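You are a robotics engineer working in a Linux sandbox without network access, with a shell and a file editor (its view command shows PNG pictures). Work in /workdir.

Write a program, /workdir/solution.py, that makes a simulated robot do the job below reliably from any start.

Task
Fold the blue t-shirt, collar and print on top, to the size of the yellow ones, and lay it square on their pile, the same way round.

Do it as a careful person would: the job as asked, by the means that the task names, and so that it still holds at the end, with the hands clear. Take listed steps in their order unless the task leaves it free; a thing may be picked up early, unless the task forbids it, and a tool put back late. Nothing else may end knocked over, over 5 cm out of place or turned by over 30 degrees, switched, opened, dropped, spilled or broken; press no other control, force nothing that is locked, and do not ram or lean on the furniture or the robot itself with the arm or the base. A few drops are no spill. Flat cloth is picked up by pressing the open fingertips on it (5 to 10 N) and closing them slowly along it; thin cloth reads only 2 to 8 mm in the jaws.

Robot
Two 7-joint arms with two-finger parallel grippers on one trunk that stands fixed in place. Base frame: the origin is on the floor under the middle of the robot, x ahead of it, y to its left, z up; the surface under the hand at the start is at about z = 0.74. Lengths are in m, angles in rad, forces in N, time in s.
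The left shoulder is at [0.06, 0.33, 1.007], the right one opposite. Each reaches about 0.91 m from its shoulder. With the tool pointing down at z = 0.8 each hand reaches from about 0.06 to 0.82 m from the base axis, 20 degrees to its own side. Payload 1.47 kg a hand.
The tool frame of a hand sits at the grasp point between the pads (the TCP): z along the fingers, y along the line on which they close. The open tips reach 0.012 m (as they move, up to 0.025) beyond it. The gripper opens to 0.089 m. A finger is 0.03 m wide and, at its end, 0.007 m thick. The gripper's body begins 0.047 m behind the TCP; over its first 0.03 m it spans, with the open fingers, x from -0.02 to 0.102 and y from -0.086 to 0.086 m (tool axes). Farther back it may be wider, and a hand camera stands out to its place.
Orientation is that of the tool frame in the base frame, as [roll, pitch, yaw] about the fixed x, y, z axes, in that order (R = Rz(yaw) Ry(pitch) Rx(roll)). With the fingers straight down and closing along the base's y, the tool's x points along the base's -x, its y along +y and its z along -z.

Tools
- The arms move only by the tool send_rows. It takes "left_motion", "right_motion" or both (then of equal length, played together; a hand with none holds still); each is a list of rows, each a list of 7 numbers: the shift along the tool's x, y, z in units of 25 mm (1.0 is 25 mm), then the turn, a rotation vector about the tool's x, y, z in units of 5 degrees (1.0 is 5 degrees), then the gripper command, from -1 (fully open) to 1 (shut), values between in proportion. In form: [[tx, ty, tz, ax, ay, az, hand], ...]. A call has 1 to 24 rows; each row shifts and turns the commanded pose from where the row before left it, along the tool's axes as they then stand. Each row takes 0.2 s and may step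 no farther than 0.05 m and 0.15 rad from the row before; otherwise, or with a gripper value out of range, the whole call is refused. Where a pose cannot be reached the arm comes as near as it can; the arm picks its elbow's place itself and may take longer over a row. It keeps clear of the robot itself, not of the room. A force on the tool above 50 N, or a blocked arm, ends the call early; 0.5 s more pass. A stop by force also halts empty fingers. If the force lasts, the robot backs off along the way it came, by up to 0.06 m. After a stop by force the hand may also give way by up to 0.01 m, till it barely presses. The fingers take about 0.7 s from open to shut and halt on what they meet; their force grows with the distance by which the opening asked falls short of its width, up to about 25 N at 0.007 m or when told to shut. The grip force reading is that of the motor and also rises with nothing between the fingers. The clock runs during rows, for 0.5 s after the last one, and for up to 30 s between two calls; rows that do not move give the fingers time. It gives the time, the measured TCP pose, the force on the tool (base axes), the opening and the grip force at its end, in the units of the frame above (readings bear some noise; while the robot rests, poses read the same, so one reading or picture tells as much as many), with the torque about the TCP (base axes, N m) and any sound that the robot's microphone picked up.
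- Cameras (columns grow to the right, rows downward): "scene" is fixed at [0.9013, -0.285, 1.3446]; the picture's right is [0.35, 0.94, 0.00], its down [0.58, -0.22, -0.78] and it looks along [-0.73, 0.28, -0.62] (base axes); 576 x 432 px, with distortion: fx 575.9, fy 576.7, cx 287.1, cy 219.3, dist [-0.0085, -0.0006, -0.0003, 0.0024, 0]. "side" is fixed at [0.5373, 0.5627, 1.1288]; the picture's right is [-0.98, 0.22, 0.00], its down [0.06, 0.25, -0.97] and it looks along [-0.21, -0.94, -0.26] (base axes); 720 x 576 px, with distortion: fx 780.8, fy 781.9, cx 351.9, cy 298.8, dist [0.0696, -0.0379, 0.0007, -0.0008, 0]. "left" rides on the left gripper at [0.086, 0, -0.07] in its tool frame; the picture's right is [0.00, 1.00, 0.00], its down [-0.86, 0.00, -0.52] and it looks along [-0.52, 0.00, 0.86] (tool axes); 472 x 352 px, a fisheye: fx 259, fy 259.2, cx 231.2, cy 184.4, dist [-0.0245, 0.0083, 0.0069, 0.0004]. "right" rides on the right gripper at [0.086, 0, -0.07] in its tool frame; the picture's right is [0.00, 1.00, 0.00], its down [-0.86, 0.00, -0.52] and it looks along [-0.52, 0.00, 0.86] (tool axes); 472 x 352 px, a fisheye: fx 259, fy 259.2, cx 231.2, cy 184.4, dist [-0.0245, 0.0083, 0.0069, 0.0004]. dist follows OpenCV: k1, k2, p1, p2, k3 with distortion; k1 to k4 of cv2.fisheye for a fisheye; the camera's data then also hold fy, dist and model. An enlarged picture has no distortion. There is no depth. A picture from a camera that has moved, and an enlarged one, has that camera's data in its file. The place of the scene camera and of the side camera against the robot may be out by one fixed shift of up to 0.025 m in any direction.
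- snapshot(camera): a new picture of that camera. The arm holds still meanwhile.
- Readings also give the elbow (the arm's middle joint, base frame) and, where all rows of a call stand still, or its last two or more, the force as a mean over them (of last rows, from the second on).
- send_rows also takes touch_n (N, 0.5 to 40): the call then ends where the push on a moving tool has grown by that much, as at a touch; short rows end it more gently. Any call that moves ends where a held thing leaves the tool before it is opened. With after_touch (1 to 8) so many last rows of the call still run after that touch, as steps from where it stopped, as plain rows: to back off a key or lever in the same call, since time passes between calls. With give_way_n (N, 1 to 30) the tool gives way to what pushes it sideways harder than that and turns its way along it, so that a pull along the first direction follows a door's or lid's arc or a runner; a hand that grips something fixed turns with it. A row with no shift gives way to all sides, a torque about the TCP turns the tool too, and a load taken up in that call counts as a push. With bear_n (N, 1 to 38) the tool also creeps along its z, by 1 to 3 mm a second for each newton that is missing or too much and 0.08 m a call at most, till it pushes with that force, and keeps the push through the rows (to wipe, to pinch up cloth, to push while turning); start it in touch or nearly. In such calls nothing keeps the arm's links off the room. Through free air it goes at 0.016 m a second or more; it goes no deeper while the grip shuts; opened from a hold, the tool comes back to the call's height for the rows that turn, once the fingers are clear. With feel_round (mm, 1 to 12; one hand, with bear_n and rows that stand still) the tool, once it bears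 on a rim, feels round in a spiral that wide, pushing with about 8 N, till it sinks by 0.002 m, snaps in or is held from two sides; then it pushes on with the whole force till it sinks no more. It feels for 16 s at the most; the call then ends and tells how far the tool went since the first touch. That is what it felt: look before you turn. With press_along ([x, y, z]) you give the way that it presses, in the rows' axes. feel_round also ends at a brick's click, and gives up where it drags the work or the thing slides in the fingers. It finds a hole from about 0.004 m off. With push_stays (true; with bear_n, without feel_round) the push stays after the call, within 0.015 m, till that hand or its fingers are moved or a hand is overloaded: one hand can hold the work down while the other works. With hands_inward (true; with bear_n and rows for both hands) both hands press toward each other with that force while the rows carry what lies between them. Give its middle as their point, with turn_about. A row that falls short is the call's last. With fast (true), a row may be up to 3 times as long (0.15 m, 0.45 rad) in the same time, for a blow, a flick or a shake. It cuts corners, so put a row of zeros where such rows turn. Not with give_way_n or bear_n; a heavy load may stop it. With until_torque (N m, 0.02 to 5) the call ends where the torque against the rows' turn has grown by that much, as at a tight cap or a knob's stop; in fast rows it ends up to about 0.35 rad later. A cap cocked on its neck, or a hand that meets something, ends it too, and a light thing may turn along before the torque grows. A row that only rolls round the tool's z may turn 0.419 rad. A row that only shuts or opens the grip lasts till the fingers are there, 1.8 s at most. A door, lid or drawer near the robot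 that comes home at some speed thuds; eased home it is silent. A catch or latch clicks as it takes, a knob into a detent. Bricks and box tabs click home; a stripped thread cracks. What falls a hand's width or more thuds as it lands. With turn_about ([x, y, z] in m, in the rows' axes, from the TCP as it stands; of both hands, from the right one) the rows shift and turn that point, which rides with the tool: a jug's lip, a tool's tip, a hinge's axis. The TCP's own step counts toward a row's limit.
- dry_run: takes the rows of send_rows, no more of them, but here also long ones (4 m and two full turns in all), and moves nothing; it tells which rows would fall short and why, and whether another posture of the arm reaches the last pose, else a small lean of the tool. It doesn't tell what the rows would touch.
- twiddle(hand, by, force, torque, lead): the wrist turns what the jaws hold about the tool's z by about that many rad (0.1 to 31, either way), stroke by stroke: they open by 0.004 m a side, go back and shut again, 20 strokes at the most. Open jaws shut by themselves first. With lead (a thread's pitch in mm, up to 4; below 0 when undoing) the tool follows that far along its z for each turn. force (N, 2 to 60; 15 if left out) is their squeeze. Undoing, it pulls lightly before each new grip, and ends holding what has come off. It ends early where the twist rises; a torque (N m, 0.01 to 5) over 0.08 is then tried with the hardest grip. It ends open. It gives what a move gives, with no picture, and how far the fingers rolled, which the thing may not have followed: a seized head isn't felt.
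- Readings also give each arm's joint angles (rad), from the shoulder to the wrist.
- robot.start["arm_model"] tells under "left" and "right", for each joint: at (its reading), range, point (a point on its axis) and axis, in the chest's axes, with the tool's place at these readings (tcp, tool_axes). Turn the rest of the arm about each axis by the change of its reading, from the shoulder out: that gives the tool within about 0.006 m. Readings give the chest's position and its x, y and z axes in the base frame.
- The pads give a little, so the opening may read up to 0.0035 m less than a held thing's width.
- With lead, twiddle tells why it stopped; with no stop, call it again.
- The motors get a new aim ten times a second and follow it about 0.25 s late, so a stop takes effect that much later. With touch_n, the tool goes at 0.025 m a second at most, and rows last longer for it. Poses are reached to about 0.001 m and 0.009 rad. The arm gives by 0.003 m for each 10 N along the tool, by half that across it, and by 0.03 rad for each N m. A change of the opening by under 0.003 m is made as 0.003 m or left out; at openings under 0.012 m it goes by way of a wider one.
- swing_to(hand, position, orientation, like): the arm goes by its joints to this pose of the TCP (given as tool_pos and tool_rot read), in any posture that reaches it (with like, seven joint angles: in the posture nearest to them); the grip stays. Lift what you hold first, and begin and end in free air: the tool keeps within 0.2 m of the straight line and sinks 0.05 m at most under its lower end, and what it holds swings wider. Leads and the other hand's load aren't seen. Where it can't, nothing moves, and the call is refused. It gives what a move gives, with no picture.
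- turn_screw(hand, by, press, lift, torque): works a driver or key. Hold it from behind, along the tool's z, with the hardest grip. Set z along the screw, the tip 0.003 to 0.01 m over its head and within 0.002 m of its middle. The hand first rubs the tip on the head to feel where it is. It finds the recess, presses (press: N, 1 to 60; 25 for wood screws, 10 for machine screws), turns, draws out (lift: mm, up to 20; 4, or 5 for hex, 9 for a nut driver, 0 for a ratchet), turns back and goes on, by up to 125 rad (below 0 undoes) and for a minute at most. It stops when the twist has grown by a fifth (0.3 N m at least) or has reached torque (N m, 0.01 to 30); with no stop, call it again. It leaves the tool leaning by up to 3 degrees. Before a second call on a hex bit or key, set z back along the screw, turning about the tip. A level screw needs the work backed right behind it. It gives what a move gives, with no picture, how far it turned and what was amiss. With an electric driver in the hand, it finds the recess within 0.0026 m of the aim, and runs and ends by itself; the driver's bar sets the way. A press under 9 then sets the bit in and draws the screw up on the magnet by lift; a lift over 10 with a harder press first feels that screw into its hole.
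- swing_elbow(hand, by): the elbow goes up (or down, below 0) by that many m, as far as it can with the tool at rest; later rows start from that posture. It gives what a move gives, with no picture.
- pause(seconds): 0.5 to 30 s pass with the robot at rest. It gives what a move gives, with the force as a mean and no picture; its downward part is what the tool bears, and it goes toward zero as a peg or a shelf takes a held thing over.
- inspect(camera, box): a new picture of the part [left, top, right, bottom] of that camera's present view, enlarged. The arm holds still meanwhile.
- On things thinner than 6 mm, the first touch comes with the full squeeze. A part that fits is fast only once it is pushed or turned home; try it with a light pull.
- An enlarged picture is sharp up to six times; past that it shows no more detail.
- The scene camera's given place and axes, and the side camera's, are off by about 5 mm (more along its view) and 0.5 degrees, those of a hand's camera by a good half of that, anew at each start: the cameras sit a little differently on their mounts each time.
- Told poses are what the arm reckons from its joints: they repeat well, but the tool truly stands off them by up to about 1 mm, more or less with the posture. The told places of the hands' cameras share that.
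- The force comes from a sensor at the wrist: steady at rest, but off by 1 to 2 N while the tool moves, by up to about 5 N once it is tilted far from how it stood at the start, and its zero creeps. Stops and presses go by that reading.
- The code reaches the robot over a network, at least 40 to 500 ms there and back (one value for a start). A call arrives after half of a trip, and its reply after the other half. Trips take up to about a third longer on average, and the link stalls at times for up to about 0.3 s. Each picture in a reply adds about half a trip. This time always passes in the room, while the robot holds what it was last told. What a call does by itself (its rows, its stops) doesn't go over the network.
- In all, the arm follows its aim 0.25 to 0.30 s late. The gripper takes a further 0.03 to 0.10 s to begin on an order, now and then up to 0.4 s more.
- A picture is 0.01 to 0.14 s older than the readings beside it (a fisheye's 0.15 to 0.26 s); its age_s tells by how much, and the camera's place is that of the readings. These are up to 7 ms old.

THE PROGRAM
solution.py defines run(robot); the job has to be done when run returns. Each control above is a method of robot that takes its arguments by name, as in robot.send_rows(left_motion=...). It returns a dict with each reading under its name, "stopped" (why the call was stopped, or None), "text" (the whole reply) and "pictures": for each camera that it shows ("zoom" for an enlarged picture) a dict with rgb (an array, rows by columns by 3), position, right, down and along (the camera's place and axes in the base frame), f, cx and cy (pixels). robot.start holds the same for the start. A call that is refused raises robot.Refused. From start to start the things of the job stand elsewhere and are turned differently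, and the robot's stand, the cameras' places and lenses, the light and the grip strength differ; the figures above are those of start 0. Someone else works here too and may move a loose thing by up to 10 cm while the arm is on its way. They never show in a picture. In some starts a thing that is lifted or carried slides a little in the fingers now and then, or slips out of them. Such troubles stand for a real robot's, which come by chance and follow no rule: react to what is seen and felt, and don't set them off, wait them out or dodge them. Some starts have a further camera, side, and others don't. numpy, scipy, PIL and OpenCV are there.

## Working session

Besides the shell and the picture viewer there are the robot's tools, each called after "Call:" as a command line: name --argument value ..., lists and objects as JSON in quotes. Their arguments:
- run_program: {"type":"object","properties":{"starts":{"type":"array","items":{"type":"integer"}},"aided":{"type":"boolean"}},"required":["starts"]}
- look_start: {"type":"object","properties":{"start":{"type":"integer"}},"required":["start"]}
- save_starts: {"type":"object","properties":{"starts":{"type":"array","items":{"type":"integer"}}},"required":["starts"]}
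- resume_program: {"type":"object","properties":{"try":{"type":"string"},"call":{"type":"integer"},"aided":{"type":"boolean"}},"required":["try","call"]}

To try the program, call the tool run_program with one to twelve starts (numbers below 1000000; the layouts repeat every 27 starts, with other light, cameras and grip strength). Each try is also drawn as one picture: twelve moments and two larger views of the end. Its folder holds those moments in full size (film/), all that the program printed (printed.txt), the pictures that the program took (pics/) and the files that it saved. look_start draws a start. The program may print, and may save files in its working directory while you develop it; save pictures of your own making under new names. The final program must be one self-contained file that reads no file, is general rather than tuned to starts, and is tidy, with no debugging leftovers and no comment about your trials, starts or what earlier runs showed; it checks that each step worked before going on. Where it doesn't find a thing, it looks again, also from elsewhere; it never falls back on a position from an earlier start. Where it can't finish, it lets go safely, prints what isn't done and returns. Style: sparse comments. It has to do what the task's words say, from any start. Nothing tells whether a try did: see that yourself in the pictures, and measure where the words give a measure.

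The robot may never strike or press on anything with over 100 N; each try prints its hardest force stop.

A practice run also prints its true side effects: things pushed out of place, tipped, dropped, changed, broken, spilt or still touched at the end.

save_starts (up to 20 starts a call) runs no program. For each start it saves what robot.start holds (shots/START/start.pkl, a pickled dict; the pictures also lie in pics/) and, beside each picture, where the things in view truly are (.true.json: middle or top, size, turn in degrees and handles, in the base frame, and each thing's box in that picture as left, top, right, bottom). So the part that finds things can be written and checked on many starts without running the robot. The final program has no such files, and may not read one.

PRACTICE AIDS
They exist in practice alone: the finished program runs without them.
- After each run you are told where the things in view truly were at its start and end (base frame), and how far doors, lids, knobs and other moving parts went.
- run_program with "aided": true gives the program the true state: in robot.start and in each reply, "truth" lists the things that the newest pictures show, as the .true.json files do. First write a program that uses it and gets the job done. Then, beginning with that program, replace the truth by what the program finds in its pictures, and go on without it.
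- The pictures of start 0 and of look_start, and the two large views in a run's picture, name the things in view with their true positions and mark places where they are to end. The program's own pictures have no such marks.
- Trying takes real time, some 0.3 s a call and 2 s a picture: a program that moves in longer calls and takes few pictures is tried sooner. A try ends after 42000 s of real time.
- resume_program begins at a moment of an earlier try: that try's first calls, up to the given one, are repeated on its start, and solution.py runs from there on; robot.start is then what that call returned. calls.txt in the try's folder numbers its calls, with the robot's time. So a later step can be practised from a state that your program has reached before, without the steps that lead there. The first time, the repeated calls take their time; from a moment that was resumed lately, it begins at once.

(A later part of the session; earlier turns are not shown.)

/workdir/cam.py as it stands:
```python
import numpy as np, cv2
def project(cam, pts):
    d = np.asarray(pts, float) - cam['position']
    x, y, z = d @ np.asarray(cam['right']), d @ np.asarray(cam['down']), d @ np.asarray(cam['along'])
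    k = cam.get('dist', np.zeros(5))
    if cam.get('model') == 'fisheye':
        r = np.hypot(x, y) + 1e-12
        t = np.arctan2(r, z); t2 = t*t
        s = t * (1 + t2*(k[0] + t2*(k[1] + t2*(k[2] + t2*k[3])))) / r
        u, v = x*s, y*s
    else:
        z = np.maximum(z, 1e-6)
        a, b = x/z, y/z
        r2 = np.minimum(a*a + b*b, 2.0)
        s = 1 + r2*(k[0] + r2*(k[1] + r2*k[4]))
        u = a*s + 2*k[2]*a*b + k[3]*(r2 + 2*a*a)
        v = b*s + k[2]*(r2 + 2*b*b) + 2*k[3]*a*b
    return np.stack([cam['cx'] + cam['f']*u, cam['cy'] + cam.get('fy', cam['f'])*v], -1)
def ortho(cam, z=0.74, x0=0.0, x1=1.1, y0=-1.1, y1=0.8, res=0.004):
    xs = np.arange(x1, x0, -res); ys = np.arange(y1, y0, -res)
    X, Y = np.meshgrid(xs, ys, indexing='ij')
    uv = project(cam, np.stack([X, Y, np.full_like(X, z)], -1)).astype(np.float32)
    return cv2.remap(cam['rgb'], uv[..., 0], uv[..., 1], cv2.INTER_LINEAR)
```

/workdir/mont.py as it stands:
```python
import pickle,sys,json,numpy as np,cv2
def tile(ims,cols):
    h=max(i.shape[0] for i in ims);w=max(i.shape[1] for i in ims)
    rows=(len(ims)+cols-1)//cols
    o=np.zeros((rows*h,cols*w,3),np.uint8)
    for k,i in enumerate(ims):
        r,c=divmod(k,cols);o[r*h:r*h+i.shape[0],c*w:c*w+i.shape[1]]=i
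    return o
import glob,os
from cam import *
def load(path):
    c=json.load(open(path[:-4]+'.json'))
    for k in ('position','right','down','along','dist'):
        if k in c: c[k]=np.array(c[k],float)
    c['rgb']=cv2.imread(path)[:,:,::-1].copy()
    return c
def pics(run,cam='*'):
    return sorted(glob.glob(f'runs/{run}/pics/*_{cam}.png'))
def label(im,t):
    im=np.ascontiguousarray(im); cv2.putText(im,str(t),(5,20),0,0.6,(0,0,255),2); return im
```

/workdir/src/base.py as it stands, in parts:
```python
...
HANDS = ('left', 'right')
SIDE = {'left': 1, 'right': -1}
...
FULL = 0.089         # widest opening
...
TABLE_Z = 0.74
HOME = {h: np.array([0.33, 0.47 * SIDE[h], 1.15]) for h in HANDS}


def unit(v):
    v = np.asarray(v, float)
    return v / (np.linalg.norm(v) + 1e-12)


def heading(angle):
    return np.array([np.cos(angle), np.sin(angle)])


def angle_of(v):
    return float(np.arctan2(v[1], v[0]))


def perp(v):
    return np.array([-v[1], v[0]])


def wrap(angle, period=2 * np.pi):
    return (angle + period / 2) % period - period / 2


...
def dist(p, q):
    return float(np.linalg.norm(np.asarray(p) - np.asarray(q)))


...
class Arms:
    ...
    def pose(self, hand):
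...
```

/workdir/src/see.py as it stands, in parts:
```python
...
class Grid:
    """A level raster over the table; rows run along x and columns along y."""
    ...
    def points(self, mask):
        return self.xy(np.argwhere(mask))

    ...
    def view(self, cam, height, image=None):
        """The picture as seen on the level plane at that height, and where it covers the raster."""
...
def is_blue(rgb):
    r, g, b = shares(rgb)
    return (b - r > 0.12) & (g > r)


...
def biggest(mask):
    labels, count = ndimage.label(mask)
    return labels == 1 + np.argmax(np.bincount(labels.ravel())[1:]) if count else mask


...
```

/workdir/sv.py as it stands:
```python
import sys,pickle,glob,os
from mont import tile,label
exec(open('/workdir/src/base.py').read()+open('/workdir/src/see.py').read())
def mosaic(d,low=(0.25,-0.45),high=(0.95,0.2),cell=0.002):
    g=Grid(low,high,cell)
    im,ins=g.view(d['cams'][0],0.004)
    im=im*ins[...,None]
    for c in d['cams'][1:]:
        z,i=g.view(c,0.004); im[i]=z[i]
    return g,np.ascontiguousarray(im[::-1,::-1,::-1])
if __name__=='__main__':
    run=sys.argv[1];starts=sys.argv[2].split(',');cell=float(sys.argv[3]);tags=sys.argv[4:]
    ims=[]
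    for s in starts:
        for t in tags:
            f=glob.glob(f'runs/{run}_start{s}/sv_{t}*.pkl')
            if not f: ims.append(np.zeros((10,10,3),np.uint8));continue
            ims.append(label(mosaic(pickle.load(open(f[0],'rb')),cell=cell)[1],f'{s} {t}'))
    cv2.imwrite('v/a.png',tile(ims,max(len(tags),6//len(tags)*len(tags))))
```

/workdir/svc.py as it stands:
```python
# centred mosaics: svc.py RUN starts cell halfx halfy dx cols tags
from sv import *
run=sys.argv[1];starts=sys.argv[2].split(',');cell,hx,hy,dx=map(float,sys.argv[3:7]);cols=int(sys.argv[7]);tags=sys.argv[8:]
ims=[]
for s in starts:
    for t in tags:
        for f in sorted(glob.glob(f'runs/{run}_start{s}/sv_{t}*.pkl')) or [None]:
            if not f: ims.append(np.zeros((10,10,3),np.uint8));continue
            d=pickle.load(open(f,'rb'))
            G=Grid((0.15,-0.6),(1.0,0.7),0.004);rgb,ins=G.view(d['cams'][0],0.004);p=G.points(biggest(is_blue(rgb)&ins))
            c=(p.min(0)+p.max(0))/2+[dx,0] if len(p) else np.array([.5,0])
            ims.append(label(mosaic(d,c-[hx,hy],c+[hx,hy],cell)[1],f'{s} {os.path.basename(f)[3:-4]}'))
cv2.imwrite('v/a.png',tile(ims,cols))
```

Call:
run_program --starts '[7]' --aided true

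```text
start 7: the program ran to its end; ended at 98 s after 28 calls; force stops 0; side effects: none; picture: runs/009_start7/film.png
truly, at the start (base frame, m): blue t-shirt middle [0.678, -0.233, 0.772], its own corners (two of the hem, then the upper outer ends) [[0.601, -0.252, 0.741], [0.671, -0.231, 0.741], [0.745, -0.321, 0.741], [0.61, -0.168, 0.741]], the middle of its top edge [0.765, -0.24, 0.745], 20% lying open; folded yellow t-shirt middle [0.61, 0.046, 0.771], turned -106.0 degrees; folded yellow t-shirt middle [0.62, 0.047, 0.75], turned -108.0 degrees
truly, at the end (base frame, m): blue t-shirt middle [0.678, -0.233, 0.772], its own corners (two of the hem, then the upper outer ends) [[0.601, -0.252, 0.741], [0.671, -0.231, 0.741], [0.745, -0.321, 0.741], [0.61, -0.168, 0.741]], the middle of its top edge [0.765, -0.24, 0.745], 20% lying open
```

```bash
cd /workdir; sed -E 's/F\[[^]]*\]//g; s/w0\.[0-9]+//g' runs/009_start7/log.txt | cut -c1-260
```

```text
  1 send_[23] t=5.3 real=3 L 0.499 0.330 1.125   | R 0.500 -0.330 1.125   
   Q A before left [ 0.09 -0.12 -0.09  1.72 -0.01  1.54  0.01] [0.08 0.33 1.3 ] 
   Q A before right [-0.51 -0.13  0.47  1.71  0.06  1.54 -0.05] [ 0.08 -0.31  1.3 ] 
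  2 send_[12] t=8.7 real=3 L 0.270 -0.040 1.226   | R 0.269 -0.360 1.226   
   Q Ahang left [ 0.6  -0.04  0.43  1.32  0.02  1.86 -0.53] [0.08 0.29 1.3 ] 
   Q Ahang right [-0.23 -0.7   0.04  1.86  0.03  1.98 -1.76] [-0.08 -0.29  1.26] 
  3 send_[12] t=12.7 real=3 L 0.713 -0.036 0.954   | R 0.720 -0.358 0.956   
   Q Alaid left [ 0.43  0.84  0.16  0.94 -0.14  1.07 -0.22] [0.29 0.22 1.16] 
   Q Alaid right [-0.15  0.74  0.19  1.03 -0.13  1.39 -0.77] [ 0.29 -0.36  1.19] 
  4 send_[16] t=17.8 real=4 L 0.350 -0.126 0.952   | R 0.351 -0.273 0.952   
   Q Ash left [0.88 0.12 0.09 1.99 0.15 0.85 2.1 ] [0.11 0.26 1.29] 
   Q Ash right [-0.21 -0.63  0.22  2.64  0.38  1.16  1.03] [-0.07 -0.29  1.27] 
  5 send_[8] t=21.0 real=3 L 0.694 -0.122 0.953   | R 0.700 -0.275 0.955   
   Q Ahalf left [ 0.58  0.87 -0.02  0.95  0.27  0.92  1.68] [0.28 0.19 1.15] 
   Q Ahalf right [-0.15  0.63  0.24  1.23  0.09  1.28  1.25] [ 0.27 -0.35  1.21] 
  6 send_[4] t=22.8 real=1 L 0.549 -0.126 0.955   | R 0.549 -0.273 0.955   
   Q Aedge left [ 0.76  0.6  -0.1   1.29  0.25  1.12  2.17] [0.21 0.19 1.22] 
   Q Aedge right [-0.18  0.08  0.21  2.    0.23  1.07  1.49] [ 0.14 -0.33  1.29] 
  7 send_[8] t=26.3 real=3 L 0.603 0.215 1.064   | R 0.599 0.067 1.064   
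   Q Afar0 left [ 0.32  0.24 -0.24  1.48  0.28  1.41  1.33] [0.18 0.3  1.28] 
   Q Afar0 right [ 0.35  0.62  0.39  0.99 -0.05  1.38  2.5 ] [ 0.25 -0.24  1.22] 
  8 send_[6] t=29.0 real=2 L 0.370 0.272 0.956   | R 0.371 0.126 0.954   
   Q Anear0 left [ 0.3  -0.56 -0.23  2.59  0.11  1.08  1.34] [-0.04  0.37  1.28] 
   Q Anear0 right [0.47 0.18 0.49 1.94 0.05 0.87 2.76] [ 0.14 -0.26  1.29] 
  9 send_[8] t=32.2 real=2 L 0.659 0.405 1.064   | R 0.649 0.247 1.059   
   Q Afar22 left [ 0.02  0.56 -0.4   1.03  0.42  1.66  1.34] [0.26 0.35 1.23] 
   Q Afar22 right [ 0.52  0.84  0.43  0.98 -0.19  0.6   2.3 ] [ 0.27 -0.19  1.17] 
 10 send_[6] t=35.0 real=2 L 0.441 0.394 0.952   | R 0.440 0.246 0.954   
   Q Anear22 left [ 0.16 -0.24 -0.41  2.32  0.13  1.09  1.34] [0.04 0.35 1.3 ] 
   Q Anear22 right [ 0.68  0.7   0.43  1.21 -0.18  1.1   2.56] [ 0.22 -0.17  1.2 ] 
 11 send_[7] t=38.0 real=2 L 0.669 0.433 1.065   | R 0.659 0.276 1.053   
   Q Afar21 left [-0.04  0.62 -0.39  0.94  0.44  1.67  1.03] [0.27 0.36 1.22] 
   Q Afar21 right [ 0.56  0.91  0.4   0.95 -0.18  0.39  2.55] [ 0.27 -0.17  1.15] 
 12 send_[10] t=41.5 real=3 L 0.450 0.101 1.125   | R 0.451 -0.099 1.125   
   Q Aback left [ 0.61 -0.08 -0.08  1.67 -0.    1.54  2.1 ] [0.09 0.32 1.3 ] 
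   Q Aback right [ 0.12 -0.07  0.39  1.66  0.03  1.54  2.08] [ 0.08 -0.31  1.3 ] 
 13 send_[12] t=45.6 real=3 L 0.330 0.469 1.176   | R 0.329 -0.470 1.176   
   Q Ahome left [ 0.77 -0.79 -0.64  1.87 -0.47  1.92  0.12] [-0.05  0.48  1.24] 
   Q Ahome right [ 0.12 -0.57 -0.37  1.9  -0.2   1.77 -0.23] [-0.05 -0.36  1.28] 
 14 send_[5] t=48.1 real=2 L 0.499 0.331 1.126   | R 0.498 -0.330 1.125   
   Q B before left [ 1.03 -0.21 -0.91  1.71 -0.16  1.56  0.14] [0.08 0.38 1.3 ] 
   Q B before right [ 0.23 -0.12 -0.21  1.72 -0.02  1.54  0.02] [ 0.08 -0.34  1.3 ] 
 15 swing[0] t=53.3 real=4 L 0.498 0.331 1.126   | R 0.498 -0.331 1.125   
   Q swung left [-1.99  0.25  2.14  1.71 -0.2   1.56  0.17] [0.08 0.39 1.3 ] 
   Q swung right [ 0.23 -0.12 -0.21  1.72 -0.02  1.54  0.02] [ 0.08 -0.34  1.3 ] 
 16 swing[0] t=58.4 real=4 L 0.499 0.331 1.126   | R 0.499 -0.330 1.125   
   Q swung left [-1.98  0.24  2.14  1.71 -0.2   1.56  0.17] [0.08 0.39 1.3 ] 
   Q swung right [-2.72  0.12  2.76  1.71 -0.04  1.55  0.04] [ 0.08 -0.34  1.3 ] 
 17 send_[12] t=61.6 real=3 L 0.270 -0.040 1.225   | R 0.268 -0.361 1.224   
   Q Bhang left [-1.49  0.04  2.57  1.32 -0.03  1.85 -0.49] [0.09 0.3  1.3 ] 
   Q Bhang right [-2.25  0.86  2.77  1.84 -0.33  2.09 -1.11] [-0.04 -0.49  1.24] 
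 18 send_[12] t=65.7 real=3 L 0.711 -0.037 0.951   | R 0.720 -0.360 0.956   
   Q Blaid left [-2.31 -0.92  2.49  0.94  0.58  1.13 -0.5 ] [0.26 0.16 1.15] 
   Q Blaid right [-2.75 -0.89  2.25  1.    0.66  1.51 -1.1 ] [ 0.31 -0.27  1.17] 
 19 send_[16] t=70.5 real=4 L 0.351 -0.127 0.954   | R 0.350 -0.273 0.954   
   Q Bsh left [-1.06 -0.35  1.91  1.95  0.57  0.97  1.82] [0.05 0.21 1.28] 
   Q Bsh right [-1.05 -0.99  0.83  2.57  0.85  1.55  0.57] [-0.02 -0.12  1.2 ] 
 20 send_[8] t=73.8 real=3 L 0.693 -0.122 0.952   | R 0.700 -0.274 0.954   
   Q Bhalf left [-2.19 -1.02  2.28  0.91  1.04  1.11  1.43] [0.25 0.14 1.13] 
   Q Bhalf right [-2.52 -0.91  2.01  1.17  1.    1.58  0.85] [ 0.29 -0.23  1.17] 
 21 send_[4] t=75.5 real=2 L 0.550 -0.127 0.955   | R 0.549 -0.274 0.954   
   Q Bedge left [-1.86 -0.82  2.16  1.24  0.88  1.33  1.88] [0.17 0.12 1.19] 
   Q Bedge right [-1.82 -0.65  1.56  1.94  0.88  1.4   1.04] [ 0.16 -0.17  1.24] 
 22 send_[8] t=78.2 real=2 L 0.598 0.214 1.065   | R 0.599 0.067 1.064   
   Q Bfar0 left [-2.13 -0.43  1.98  1.48  0.6   1.52  1.14] [0.18 0.24 1.26] 
   Q Bfar0 right [-2.02 -0.9   1.84  0.94  1.12  1.68  2.09] [ 0.21 -0.14  1.18] 
 23 send_[6] t=81.0 real=2 L 0.371 0.272 0.954   | R 0.371 0.126 0.955   
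   Q Bnear0 left [-2.18  0.78  2.34  2.58 -0.36  1.13  1.75] [-0.01  0.5   1.24] 
   Q Bnear0 right [-1.02 -0.86  1.55  1.86  1.09  1.33  2.13] [-0.01 -0.11  1.2 ] 
 24 send_[8] t=84.3 real=3 L 0.659 0.403 1.066   | R 0.648 0.250 1.057   
   Q Bfar22 left [-0.76  0.71  1.02  1.04 -0.37  1.64  1.72] [0.24 0.44 1.21] 
   Q Bfar22 right [-1.93 -1.1   1.91  0.87  1.48  0.99  1.78] [ 0.2  -0.1   1.12] 
 25 send_[6] t=87.3 real=3 L 0.441 0.393 0.954   | R 0.443 0.244 0.953   
   Q Bnear22 left [-2.26  0.47  2.09  2.31 -0.2   1.12  1.62] [0.03 0.44 1.28] 
   Q Bnear22 right [-1.57 -1.04  1.85  1.14  1.17  1.46  2.  ] [ 0.11 -0.07  1.14] 
 26 send_[7] t=90.3 real=3 L 0.668 0.434 1.066   | R 0.656 0.277 1.056   
   Q Bfar21 left [-0.74  0.74  0.99  0.96 -0.4   1.65  1.42] [0.25 0.45 1.2 ] 
   Q Bfar21 right [-1.91 -1.15  1.93  0.87  1.62  0.81  1.96] [ 0.2  -0.09  1.11] 
 27 send_[10] t=93.9 real=3 L 0.450 0.102 1.126   | R 0.449 -0.100 1.124   
   Q Bback left [-1.01 -0.38  1.24  1.66  0.37  1.61  1.8 ] [0.05 0.22 1.29] 
   Q Bback right [-1.2  -0.65  1.21  1.63  0.62  1.74  1.61] [ 0.05 -0.16  1.25] 
 28 send_[12] t=97.9 real=3 L 0.330 0.469 1.176   | R 0.329 -0.470 1.176   
   Q Bhome left [-0.54 -0.51  0.04  1.91  0.02  1.74 -0.5 ] [-0.02  0.28  1.29] 
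   Q Bhome right [-0.7  -0.52  0.15  1.91  0.07  1.74 -0.56] [-0.01 -0.26  1.29] 
```

```bash
cd /workdir
cat > /tmp/p.py <<'E'
import sys; sys.path.insert(0,'/workdir')
from sv import *
G=Grid((0.15,-0.6),(1.0,0.7),0.002)
for s in (0,1,2,5,6,8,12,13,14,21,22,24):
    d=pickle.load(open(f'runs/008_start{s}/sv_4sides.pkl','rb'))
    t=[t for t in d['truth'] if 'blue' in t['name']][0]
    rgb,ins=G.view(d['cams'][0],0.008);p=G.points(biggest(is_blue(rgb)&ins))
    n=np.array(t['neck'][:2]); far=p[p[:,0]>p[:,0].max()-0.08].mean(0); u=unit(far-n); v=perp(u)
    uu,vv=(p-n)@u,(p-n)@v
    print(s,'ang %4.1f'%np.degrees(angle_of(u)),'ends %.3f %.3f'%(uu.min(),uu.max()),' '.join('%4.0f/%4.0f'%(1000*vv[abs(uu-k)<.003].max(),1000*vv[abs(uu-k)<.003].min()) for k in (0.03,0.08,0.15,0.22,0.3,0.39)))
E
python3 /tmp/p.py; python3 svc.py 008 0,1,5,6,13,14 0.0016 0.26 0.26 0 6 1lay 3hemr 4sides
```

```text
0 ang  5.3 ends -0.006 0.427  103/ -48   98/ -57   94/ -67   89/ -74   86/ -77   82/ -75
1 ang  5.6 ends -0.006 0.434   95/ -80   96/ -87   89/ -86   88/ -87   84/ -81   80/ -79
2 ang  3.5 ends -0.005 0.431   90/ -86   95/ -83   91/ -81   87/ -80   80/ -75   76/ -72
5 ang  4.0 ends -0.005 0.439  102/ -80   97/ -86   94/ -83   93/ -84   87/ -77   79/ -76
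6 ang  4.4 ends -0.009 0.437   96/ -81  100/ -85   89/ -84   85/ -83   79/ -78   74/ -70
8 ang  1.7 ends -0.004 0.439   88/ -88   87/ -93   83/ -85   79/ -82   72/ -74   64/ -63
12 ang  1.7 ends -0.004 0.434   87/ -89   92/ -92   88/ -87   87/ -83   85/ -79   78/ -78
13 ang  0.4 ends -0.001 0.439   77/ -89   86/ -94   84/ -90   86/ -87   81/ -81   78/ -78
14 ang  6.2 ends -0.003 0.441   88/ -65   95/ -70   91/ -74   86/ -78   81/ -72   73/ -68
21 ang  2.7 ends -0.005 0.435   93/ -90   90/ -94   89/ -93   86/ -93   84/ -88   80/ -81
22 ang  5.4 ends -0.007 0.435   94/ -85   93/ -92   88/ -85   84/ -81   78/ -75   70/ -65
24 ang  3.5 ends -0.008 0.432   91/ -77   96/ -84   92/ -85   94/ -85   89/ -84   85/ -79
```

View /workdir/v/a.png

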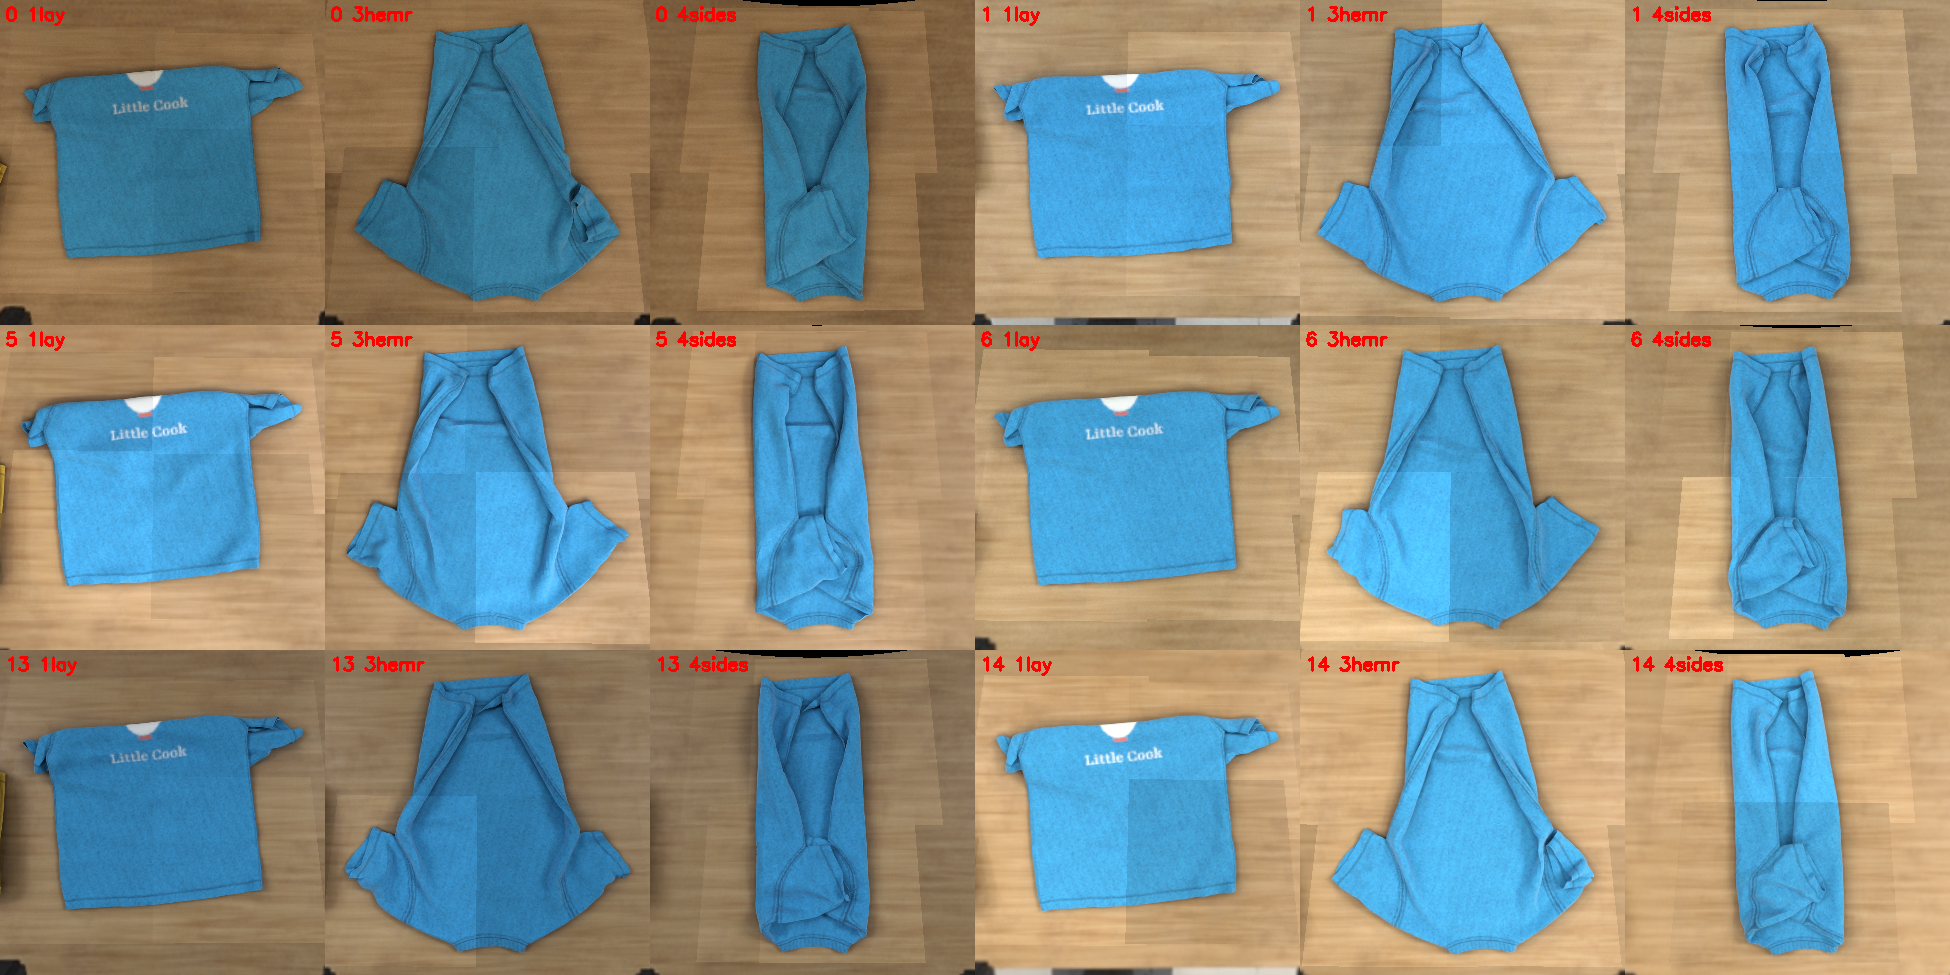

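```bash
cd /workdir; cat > /tmp/p.py <<'E'
import sys,re; sys.path.insert(0,'/workdir')
from sv import *
G=Grid((0.15,-0.6),(1.0,0.7),0.002)
for s in (0,1,2,5,6,8,12,13,14,21,22,24):
    d=pickle.load(open(f'runs/008_start{s}/sv_4sides.pkl','rb'))
    t=[t for t in d['truth'] if 'blue' in t['name']][0]
    rgb,ins=G.view(d['cams'][0],0.008);p=G.points(biggest(is_blue(rgb)&ins))
    n=np.array(t['neck'][:2]); far=p[p[:,0]>p[:,0].max()-0.08].mean(0); u=unit(far-n); v=perp(u)
    uu,vv=(p-n)@u,(p-n)@v
    L=open(f'runs/008_start{s}/log.txt').read().split('\n')
    out=[]
    for i,l in enumerate(L):
        m=re.match(r"PINCH \{'(\w+)': \(array\(\[\s*([-\d.]+)\s*,\s*([-\d.]+)\s*\]\).*, ([\d.]+)\)\} gap",l)
        if m and l.count('array')==2 and 'SURVEY 5half' not in '\n'.join(L[:i]):
            h=m[1];sd=SIDE[h];pp=np.array([float(m[2]),float(m[3])])
            q=re.search(h[0].upper()+r' ([-\d.]+) ([-\d.]+)',L[i+1]);q=np.array([float(q[1]),float(q[2])])
            pv,qv=sd*(pp-n)@v,sd*(q-n)@v
            e=[(sd*vv[abs(uu-k)<.003]).max() for k in (0.04,0.1,0.2)]
            out.append('%s p(%.3f %.3f) q(%.3f %.3f) w%s mid %.3f edge %s'%(h[0],(pp-n)@u,pv,(q-n)@u,qv,m[4],(pv+qv)/2,np.round(e,3)))
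    print(s,' | '.join(out))
E
python3 /tmp/p.py
```

```text
0 r p(0.086 0.177) q(0.090 -0.042) w0.0068 mid 0.067 edge [0.051 0.061 0.074] | l p(0.130 0.229) q(0.093 -0.041) w0.0023 mid 0.094 edge [0.102 0.096 0.091]
1 r p(0.106 0.223) q(0.095 -0.044) w0.0081 mid 0.090 edge [0.083 0.087 0.087] | l p(0.124 0.225) q(0.091 -0.042) w0.0041 mid 0.091 edge [0.096 0.094 0.088]
2 r p(0.121 0.225) q(0.092 -0.042) w0.0024 mid 0.091 edge [0.087 0.082 0.08 ] | l p(0.129 0.223) q(0.092 -0.043) w0.0024 mid 0.090 edge [0.092 0.096 0.088]
5 r p(0.128 0.216) q(0.094 -0.044) w0.002 mid 0.086 edge [0.081 0.085 0.084] | l p(0.133 0.218) q(0.092 -0.042) w0.0023 mid 0.088 edge [0.102 0.097 0.092]
6 r p(0.128 0.210) q(0.093 -0.042) w0.0027 mid 0.084 edge [0.082 0.084 0.082] | l p(0.127 0.210) q(0.094 -0.042) w0.0019 mid 0.084 edge [0.097 0.097 0.087]
8 r p(0.135 0.226) q(0.091 -0.040) w0.002 mid 0.093 edge [0.088 0.09  0.083] | l p(0.142 0.210) q(0.090 -0.045) w0.0029 mid 0.083 edge [0.088 0.086 0.079]
12 r p(0.133 0.225) q(0.133 0.226) w0.0016 mid 0.226 edge [0.089 0.091 0.084] | r p(0.134 0.216) q(0.095 -0.042) w0.0024 mid 0.087 edge [0.089 0.091 0.084] | l p(0.139 0.211) q(0.094 -0.043) w0.0032 mid 0.084 edge [0.089 0.091 0.088]
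13 r p(0.124 0.223) q(0.124 0.223) w0.0 mid 0.223 edge [0.089 0.094 0.086] | r p(0.126 0.216) q(0.096 -0.045) w0.002 mid 0.085 edge [0.089 0.094 0.086] | l p(0.132 0.221) q(0.095 -0.043) w0.0065 mid 0.089 edge [0.081 0.086 0.086]
14 r p(0.102 0.180) q(0.095 -0.040) w0.0053 mid 0.070 edge [0.066 0.071 0.077] | l p(0.141 0.220) q(0.093 -0.043) w0.0025 mid 0.088 edge [0.089 0.095 0.088]
21 r p(0.128 0.213) q(0.092 -0.044) w0.002 mid 0.085 edge [0.09  0.093 0.094] | l p(0.132 0.215) q(0.092 -0.041) w0.0044 mid 0.087 edge [0.094 0.091 0.087]
22 r p(0.132 0.220) q(0.093 -0.039) w0.0019 mid 0.090 edge [0.088 0.09  0.083] | l p(0.134 0.219) q(0.091 -0.047) w0.0024 mid 0.086 edge [0.093 0.093 0.084]
24 r p(0.123 0.222) q(0.091 -0.044) w0.0025 mid 0.089 edge [0.08  0.085 0.086] | l p(0.122 0.223) q(0.090 -0.041) w0.0025 mid 0.091 edge [0.093 0.095 0.093]
```

```bash
cd /workdir; mkdir -p old; cp src/*.py old/; cat > src/see.py <<'E'


# ---------------------------------------------------------------- pictures

def project(cam, points):
    """Pixels of a hand camera's fisheye picture, and which of the points it can show."""
    d = np.asarray(points, float) - cam['position']
    x, y, z = (d @ np.asarray(cam[k]) for k in ('right', 'down', 'along'))
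    r = np.hypot(x, y) + 1e-12
    t = np.minimum(np.arctan2(r, z), 1.3)
    scale = t * np.polyval([*cam['dist'][3::-1], 1.0], t * t) / r
    uv = np.stack([cam['cx'] + cam['f'] * x * scale, cam['cy'] + cam['fy'] * y * scale], -1)
    return uv.astype(np.float32), ((uv >= 1) & (uv < np.array(cam['rgb'].shape[1::-1]) - 2)).all(-1)


def hand_cover(cam, pose):
    """Pixels of a hand camera's picture that its own fingers and palm may hide."""
    position, axes = pose.frame()
    y = pose.width / 2
    cover = np.zeros(cam['rgb'].shape[:2], np.uint8)
    boxes = [((-0.03, 0.03), (-0.09, 0.09), (-0.069, -0.055))]
    for s in (-1, 1):
        boxes.append(((-0.02, 0.02), (s * (y - 0.004), s * (y + 0.018)), (-0.04, 0.030 - 0.15 * pose.width)))
        boxes.append(((-0.02, 0.02), (s * (y - 0.004), s * (y + 0.045)), (-0.06, -0.012)))
    for box in boxes:
        corners = np.stack(np.meshgrid(*box), -1).reshape(-1, 3) @ axes.T + position
        cv2.fillConvexPoly(cover, cv2.convexHull(project(cam, corners)[0].astype(np.int32)), 255)
    return cover


def places(mask):
    return MAP_LOW + CELL * np.argwhere(mask)


def sample(image, xy, order=1):
    index = np.moveaxis((np.asarray(xy) - MAP_LOW) / CELL, -1, 0)
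    return ndimage.map_coordinates(np.asarray(image, np.float32), index, order=order, mode='nearest')


def depth_in(mask):
    """How far each cell lies inside the mask's outline; below zero outside."""
    inner, outer = (cv2.distanceTransform(m.astype(np.uint8), cv2.DIST_L2, 5) for m in (mask, ~mask))
    return CELL * np.where(mask, inner - 0.5, 0.5 - outer).clip(-500, 500)


def biggest(mask):
    labels, count = ndimage.label(ndimage.binary_opening(mask))
    if not count:
        return labels > 0
    return ndimage.binary_fill_holes(labels == 1 + np.argmax(np.bincount(labels.ravel())[1:]))


def hull_of(mask):
    hull = np.zeros(mask.shape, np.uint8)
    if mask.any():
        cv2.fillConvexPoly(hull, cv2.convexHull(cv2.findNonZero(mask.astype(np.uint8))), 1)
    return hull > 0


class Sight:
    """A hand camera's picture, laid out as a map of the level plane at some height over the table."""

    def __init__(self, cam, pose, height):
        self.cam, self.pose, self.height = cam, pose, height
        cells = MAP_LOW + CELL * np.moveaxis(np.indices(MAP_SHAPE), 0, -1)
        uv, inside = project(cam, np.dstack([cells, np.full(MAP_SHAPE, TABLE_Z + height)]))
        self.seen = inside & (cv2.remap(hand_cover(cam, pose), uv, None, cv2.INTER_NEAREST) == 0)
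        self.rgb = cv2.remap(cam['rgb'], uv, None, cv2.INTER_LINEAR).astype(np.float32)

    def on_level(self, height):
        return Sight(self.cam, self.pose, height)

    def shares(self, blur=1):
        rgb = cv2.blur(self.rgb, (blur, blur))
        return np.moveaxis(rgb / (rgb.sum(-1, keepdims=True) + 12), -1, 0)

    def blue(self):
        r, g, b = self.shares()
        return (b - r > 0.12) & (g > r) & self.seen

    def yellow(self):
        r, g, b = self.shares(2)
        warm = (r - b > 0.075) & (g > b) & self.seen
        strength = (g - b) / (g + 1e-3)
        return warm & (strength > np.percentile(strength[warm], 35) + 0.17) if warm.any() else warm

    def table(self):
        r, g, b = self.shares(5)
        warm = (r - b > 0.075) & (g > b) & self.seen
        if warm.any():
            warm &= r - b > 0.6 * np.median((r - b)[warm])
        return biggest(ndimage.binary_opening(warm | self.blue(), iterations=4))

    def print_on(self, mask):
        """Places of the white print on that piece of cloth."""
        inner = ndimage.binary_erosion(mask, iterations=3)
        if not inner.any():
            return places(inner)
        colour = 1 - self.rgb.min(-1) / (self.rgb.max(-1) + 1)
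        bright = self.rgb.sum(-1) > np.median(self.rgb[inner].sum(-1))
        return places(inner & bright & (colour < 0.6 * np.median(colour[inner])))

    def shows_whole(self, mask):
        return mask.any() and not (ndimage.binary_dilation(mask, iterations=3) & ~self.seen).any()


# ---------------------------------------------------------------- shapes

class Frame:
    """A place on the table with a direction u; v points to its left."""

    def __init__(self, origin, angle):
        self.origin, self.angle = np.asarray(origin, float), float(angle)
        self.u = heading(angle)
        self.v = perp(self.u)

    def place(self, points):
        return self.origin + np.asarray(points) @ [self.u, self.v]

    def local(self, points):
        return (np.asarray(points) - self.origin) @ np.transpose([self.u, self.v])


def line_through(corners, step=0.004):
    return np.vstack([np.linspace(p, q, max(2, int(dist(p, q) / step))) for p, q in zip(corners, corners[1:])])


def both_sides(half):
    return [(u, -v) for u, v in half[::-1]] + list(half)


def extreme(points, way, band=0.005):
    reach = points @ way
    middle = points[reach > reach.max() - band].mean(0)
    return middle + (reach.max() - middle @ way) * way


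def fit_outline(depth, outline, guess, shift, turn, weight=None):
    """The frame near guess that lays the outline best on the edge of a mask, and the mean miss."""
    best = np.array([*guess.origin, guess.angle])
    for scale in (1, 0.3, 0.1, 0.03):
        steps = np.linspace(-scale, scale, 11)
        tried = best + np.stack(np.meshgrid(steps * shift, steps * shift, steps[::2] * turn), -1).reshape(-1, 3)
        c, s = np.cos(tried[:, 2:]), np.sin(tried[:, 2:])
        points = tried[:, None, :2] + np.dstack([c * outline[:, 0] - s * outline[:, 1], s * outline[:, 0] + c * outline[:, 1]])
        miss = np.minimum(np.abs(sample(depth, points)), 0.006 + 0.3 * scale * shift)
        counts = np.ones(miss.shape) if weight is None else sample(weight, points, 0)
        cost = ((miss * counts).sum(1) + 0.05) / (counts.sum(1) + 5)
        best = tried[np.argmin(cost)]
    return Frame(best[:2], best[2]), float(cost.min())


class Parcel(Frame):
    """A folded shirt: its middle, with u toward the collar, its size, and how well it fills that rectangle."""

    def __init__(self, sight, mask):
        points, self.print = places(mask), sight.print_on(mask)
        middle, _, angle = cv2.minAreaRect(points.astype(np.float32))
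        upward = np.array(middle) - self.print.mean(0) if len(self.print) else heading(0.0)
        angle = angle_of(upward) + wrap(np.radians(angle) - angle_of(upward), np.pi / 2)
        super().__init__(middle, angle)
        self.points = points
        self.size = np.ptp(self.local(points), axis=0) + CELL
        self.fill = len(points) * CELL ** 2 / self.size.prod()
        self.face_up = len(self.print) * CELL ** 2 > 0.001

    def corners(self):
        return self.place(self.size / 2 * [[1, 1], [1, -1], [-1, -1], [-1, 1]])


def farthest_pair(points):
    hull = cv2.convexHull(points.astype(np.float32))[:, 0].astype(float)
    spans = np.linalg.norm(hull[:, None] - hull, axis=-1)
    return [hull[k] for k in np.unravel_index(np.argmax(spans), spans.shape)]


def find_collar(mask, axis):
    """The frame of a spread or side-folded shirt: the middle of its collar end, with u toward the hem."""
    points = places(mask)
    for _ in range(2):
        along = points @ heading(axis)
        top = Frame(extreme(points, -heading(axis), 0.02), axis)
        hem = points[along > along.max() - 0.06].mean(0)
        axis = angle_of(hem - top.origin)
    top, miss = fit_outline(depth_in(mask), line_through(both_sides(COLLAR), 0.002), top, 0.03, 0.2)
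    return Frame(top.origin, angle_of(hem - top.origin)), miss
E
python3 - <<'E'
s=open('/workdir/src/base.py').read()
s=s.replace("""HOME = {h: np.array([0.33, 0.47 * SIDE[h], 1.15]) for h in HANDS}
""","""HOME = {h: np.array([0.33, 0.47 * SIDE[h], 1.15]) for h in HANDS}
CELL = 0.002
MAP_LOW, MAP_SHAPE = np.array([0.1, -0.9]), (480, 900)
COLLAR = [(0.006, 0.0), (0.005, 0.03), (0.0, 0.054), (0.014, 0.063), (0.022, 0.078)]
""")
open('/workdir/src/base.py','w').write(s)
E
cat > lib.py <<'E'
import sys,pickle,glob,os,json,re
from mont import tile,label,load
exec(open('/workdir/src/base.py').read()+open('/workdir/src/see.py').read())
class FP:
    def __init__(s,tool,w=FULL): s.t,s.width=tool,w
    def frame(s): return s.t
def toolof(st,h):
    return FP((np.array(st[h+'_tool_pos']),Rotation.from_euler('xyz',st[h+'_tool_rot']).as_matrix()),st[h+'_width'])
def blue_t(tr): return [t for t in tr if 'blue' in t['name']][0]
def ix(p): return np.round((np.asarray(p)[...,:2]-MAP_LOW)/CELL)[...,::-1].astype(np.int32)
def crop(im,c,hx,hy,z=1):
    i=ix(c)[::-1];a,b=int(hx/CELL),int(hy/CELL)
    im=cv2.copyMakeBorder(im,a,a,b,b,cv2.BORDER_CONSTANT)[i[0]:i[0]+2*a,i[1]:i[1]+2*b]
    im=np.ascontiguousarray(im[::-1,::-1,::-1])
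    return cv2.resize(im,None,fx=z,fy=z,interpolation=cv2.INTER_CUBIC) if z!=1 else im
E
cat > /tmp/p.py <<'E'
import sys; sys.path.insert(0,'/workdir')
from lib import *
# mean collar profile relative to the true neck
prof=[];vs=np.arange(-0.12,0.121,0.006)
for f in sorted(glob.glob('runs/008_start*/sv_3hemr.pkl')):
    d=pickle.load(open(f,'rb'));t=blue_t(d['truth'])
    s=Sight(d['cams'][0],FP(d['tool']),0.004);m=biggest(s.blue());p=places(m)
    n=np.array(t['neck'][:2]);far=p[p[:,0]>p[:,0].max()-0.06].mean(0);F=Frame(n,angle_of(far-n));l=F.local(p)
    prof.append([l[abs(l[:,1]-v)<0.0015,0].min() for v in vs])
pr=np.mean(prof,0)
print(np.round(np.c_[vs,pr,np.std(prof,0)]*1000,0).T.astype(int))
for tag in ('3hemr','3heml','4sides'):
  E=[]
  for f in sorted(glob.glob(f'runs/008_start*/sv_{tag}.pkl')):
    d=pickle.load(open(f,'rb'));t=blue_t(d['truth'])
    s=Sight(d['cams'][0],FP(d['tool']),0.004);m=biggest(s.blue())
    F,miss=find_collar(m,0.0)
    E.append([*F.local(t['neck'][:2])*1000,miss*1000,len(s.print_on(m))])
  print(tag);print(np.round(E,1).T)
E
python3 /tmp/p.py
```

```text
[[-120 -114 -108 -102  -96  -90  -84  -78  -72  -66  -60  -54  -48  -42
   -36  -30  -24  -18  -12   -6    0    6   12   18   24   30   36   42
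    48   54   60   66   72   78   84   90   96  102  108  114  120]
 [  37   33   29   26   23   19   16   13   10    7    3   -1   -6   -6
    -4   -2    0    2    3    4    4    4    4    3    2    1    0   -1
    -1    0    6   10   13   16   19   22   25   28   31   34   38]
 [   3    3    3    3    2    2    2    2    2    2    2    3    2    3
     3    3    3    2    2    2    2    1    1    2    1    2    2    2
     1    2    3    2    2    1    1    1    2    1    2    2    2]]
3hemr
[[ 5.7  6.9  4.4  4.5  3.3  6.   5.1  4.4  6.7  5.8  6.2  2.5]
 [-6.5 -1.1  2.1  5.4 -1.5 -3.2 -2.  -4.7 -2.4 -4.9 -3.6 -1.6]
 [ 1.9  2.1  2.3  2.   1.8  1.8  2.2  2.1  2.   2.   2.3  2.1]
 [ 0.   0.   0.   0.   0.   0.   0.   0.   0.   0.   0.   0. ]]
3heml
[[  2.8   4.9   3.    2.7   1.3   4.8   4.9   3.7   6.1   4.6   5.7   1.2]
 [-12.2  -1.8   1.    6.2  -4.8  -2.6  -2.1  -3.7  -0.8  -4.7  -5.6  -3.3]
 [  2.4   1.9   2.3   1.8   2.1   2.    1.8   2.    2.1   2.    1.9   2.1]
 [  0.    0.    0.    0.    0.    0.    0.    0.    0.    0.    0.    0. ]]
4sides
[[  2.9   4.6   3.5   2.1   0.8   4.6   5.2   4.8   7.    5.3   5.4   1.9]
 [-10.1   0.1   0.5   3.9  -5.2  -3.6  -1.1  -2.9  -2.2  -5.1  -3.3  -0.5]
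 [  2.4   2.1   2.2   1.8   2.1   2.1   1.9   2.1   2.5   1.8   2.    2.3]
 [  0.    0.    0.    0.    0.    0.    0.    0.    0.    0.    0.    0. ]]
```

```bash
cd /workdir; sed -i 's/^COLLAR = .*/COLLAR = [(0.008, 0.0), (0.005, 0.025), (0.0, 0.048), (0.010, 0.062), (0.019, 0.078)]/' src/base.py; cat > /tmp/p.py <<'E'
import sys; sys.path.insert(0,'/workdir')
from lib import *
ims=[]
for n in range(40):
    st=pickle.load(open(f'shots/{n}/start.pkl','rb'))
    tr=json.load(open(f'shots/{n}/pics/000_left.true.json'))['things']
    S={h:Sight(st['pictures'][h],toolof(st,h),0.0) for h in HANDS}
    tab=hull_of(S['left'].table()|S['right'].table())
    s=S['left'].on_level(0.032);m=biggest(s.yellow())
    y=[t for t in tr if 'yellow' in t['name']]
    e=[MAP_LOW[0]+CELL*tab[:,int((yy-MAP_LOW[1])/CELL)].argmax() for yy in (-0.4,-0.1,0.1)]
    msg='%d edge %s'%(n,np.round(e,3))
    if y and m.any():
        y=max(y,key=lambda t:t['centre'][2]);P=Parcel(s,m)
        msg+=' whole %d err %s ang %.1f size %s fill %.2f print %d'%(s.shows_whole(m),np.round(P.local(y['centre'][:2])*1000),np.degrees(wrap(P.angle-np.radians(y['yaw']+90))),np.round(P.size,3),P.fill,len(P.print))
    print(msg)
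    im=np.where(S['left'].seen[...,None],S['left'].rgb,S['right'].rgb*S['right'].seen[...,None]).astype(np.uint8)
    for mk,c in ((tab,(255,0,0)),(m,(0,255,0))):
        cv2.drawContours(im,cv2.findContours(mk.astype(np.uint8),0,1)[0],-1,c,3)
    ims.append(label(cv2.resize(im[::-1,::-1,::-1],None,fx=.4,fy=.4,interpolation=cv2.INTER_AREA),n))
cv2.imwrite('v/a.png',tile(ims,5))
E
python3 /tmp/p.py
```

```text
0 edge [0.25  0.246 0.246] whole 1 err [6. 1.] ang 0.5 size [0.221 0.186] fill 0.90 print 802
1 edge [0.302 0.298 0.298] whole 0 err [10.  4.] ang 0.3 size [0.225 0.185] fill 0.81 print 874
2 edge [0.21  0.202 0.206] whole 1 err [4. 0.] ang -0.0 size [0.222 0.185] fill 0.90 print 855
3 edge [0.202 0.2   0.198] whole 1 err [0. 5.] ang 0.4 size [0.219 0.183] fill 0.91 print 933
4 edge [0.216 0.214 0.22 ] whole 1 err [2. 1.] ang -0.8 size [0.224 0.187] fill 0.91 print 813
5 edge [0.252 0.248 0.246] whole 1 err [ 5. -3.] ang -0.8 size [0.219 0.183] fill 0.91 print 695
6 edge [0.196 0.196 0.198] whole 1 err [4. 1.] ang -0.4 size [0.223 0.188] fill 0.90 print 850
7 edge [0.396 0.396 0.398] whole 1 err [ 6. -4.] ang 0.2 size [0.222 0.184] fill 0.90 print 753
8 edge [0.2   0.198 0.198] whole 1 err [7. 1.] ang 0.4 size [0.221 0.184] fill 0.91 print 883
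9 edge [0.298 0.296 0.296] whole 0 err [ 6. -1.] ang -1.4 size [0.226 0.194] fill 0.85 print 845
10 edge [0.254 0.252 0.25 ] whole 1 err [9. 1.] ang 0.6 size [0.22  0.188] fill 0.89 print 867
11 edge [0.196 0.2   0.244] whole 0 err [-24.   0.] ang 1.9 size [0.185 0.186] fill 0.90 print 639
12 edge [0.254 0.25  0.252] whole 1 err [2. 5.] ang 1.0 size [0.22  0.184] fill 0.90 print 927
13 edge [0.248 0.242 0.242] whole 1 err [ 6. -3.] ang -0.3 size [0.221 0.183] fill 0.91 print 769
14 edge [0.298 0.294 0.296] whole 0 err [ 7. -3.] ang 0.7 size [0.224 0.184] fill 0.91 print 917
15 edge [0.248 0.25  0.252] whole 1 err [ 2. -0.] ang 0.6 size [0.223 0.185] fill 0.91 print 703
16 edge [0.248 0.246 0.248] whole 0 err [11.  3.] ang 0.3 size [0.223 0.183] fill 0.91 print 818
17 edge [0.192 0.19  0.19 ] whole 0 err [1. 1.] ang 0.8 size [0.225 0.185] fill 0.91 print 983
18 edge [0.202 0.202 0.202] whole 0 err [ 7. -3.] ang -0.0 size [0.221 0.187] fill 0.89 print 861
19 edge [0.338 0.216 0.196] whole 0 err [ 3. -4.] ang -0.7 size [0.222 0.193] fill 0.86 print 701
20 edge [0.346 0.346 0.346] whole 0 err [12.  9.] ang -1.9 size [0.219 0.172] fill 0.68 print 207
21 edge [0.252 0.248 0.246] whole 1 err [ 1. -0.] ang 0.4 size [0.231 0.189] fill 0.90 print 828
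22 edge [0.25  0.248 0.248] whole 0 err [7. 3.] ang 0.1 size [0.223 0.187] fill 0.86 print 904
23 edge [0.26  0.254 0.252] whole 1 err [3. 4.] ang 0.6 size [0.219 0.183] fill 0.92 print 838
24 edge [0.302 0.298 0.298] whole 1 err [ 3. -1.] ang 1.5 size [0.22  0.181] fill 0.90 print 774
25 edge [0.39  0.388 0.388] whole 0 err [7. 2.] ang -1.0 size [0.225 0.194] fill 0.85 print 791
26 edge [0.346 0.342 0.344] whole 1 err [9. 9.] ang -0.6 size [0.222 0.188] fill 0.88 print 1122
27 edge [0.25  0.248 0.248] whole 1 err [6. 1.] ang 0.5 size [0.22  0.185] fill 0.90 print 912
28 edge [0.298 0.296 0.296] whole 0 err [14.  5.] ang 0.8 size [0.227 0.182] fill 0.90 print 680
29 edge [0.218 0.208 0.208] whole 1 err [ 6. -5.] ang 1.0 size [0.22  0.182] fill 0.90 print 777
30 edge [0.23  0.234 0.254] whole 1 err [5. 3.] ang 0.8 size [0.222 0.185] fill 0.91 print 892
31 edge [0.232 0.232 0.254] whole 1 err [4. 0.] ang 0.7 size [0.224 0.185] fill 0.91 print 850
32 edge [0.246 0.246 0.248] whole 1 err [ 5. -0.] ang -0.0 size [0.222 0.185] fill 0.90 print 673
33 edge [0.196 0.194 0.194] whole 1 err [1. 0.] ang 0.2 size [0.218 0.184] fill 0.90 print 755
34 edge [0.398 0.396 0.396] whole 1 err [ 6. -0.] ang 0.2 size [0.223 0.188] fill 0.90 print 824
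35 edge [0.212 0.204 0.208] whole 1 err [ 3. -3.] ang 0.9 size [0.222 0.183] fill 0.91 print 831
36 edge [0.298 0.294 0.292] whole 1 err [11.  2.] ang -0.1 size [0.224 0.188] fill 0.90 print 756
37 edge [0.25  0.246 0.244] whole 1 err [12. -1.] ang 0.6 size [0.224 0.188] fill 0.90 print 933
38 edge [0.196 0.194 0.234] whole 0 err [-27.   1.] ang 2.6 size [0.168 0.183] fill 0.78 print 0
39 edge [0.25 0.25 0.25] whole 1 err [4. 1.] ang 0.3 size [0.218 0.183] fill 0.90 print 782
```

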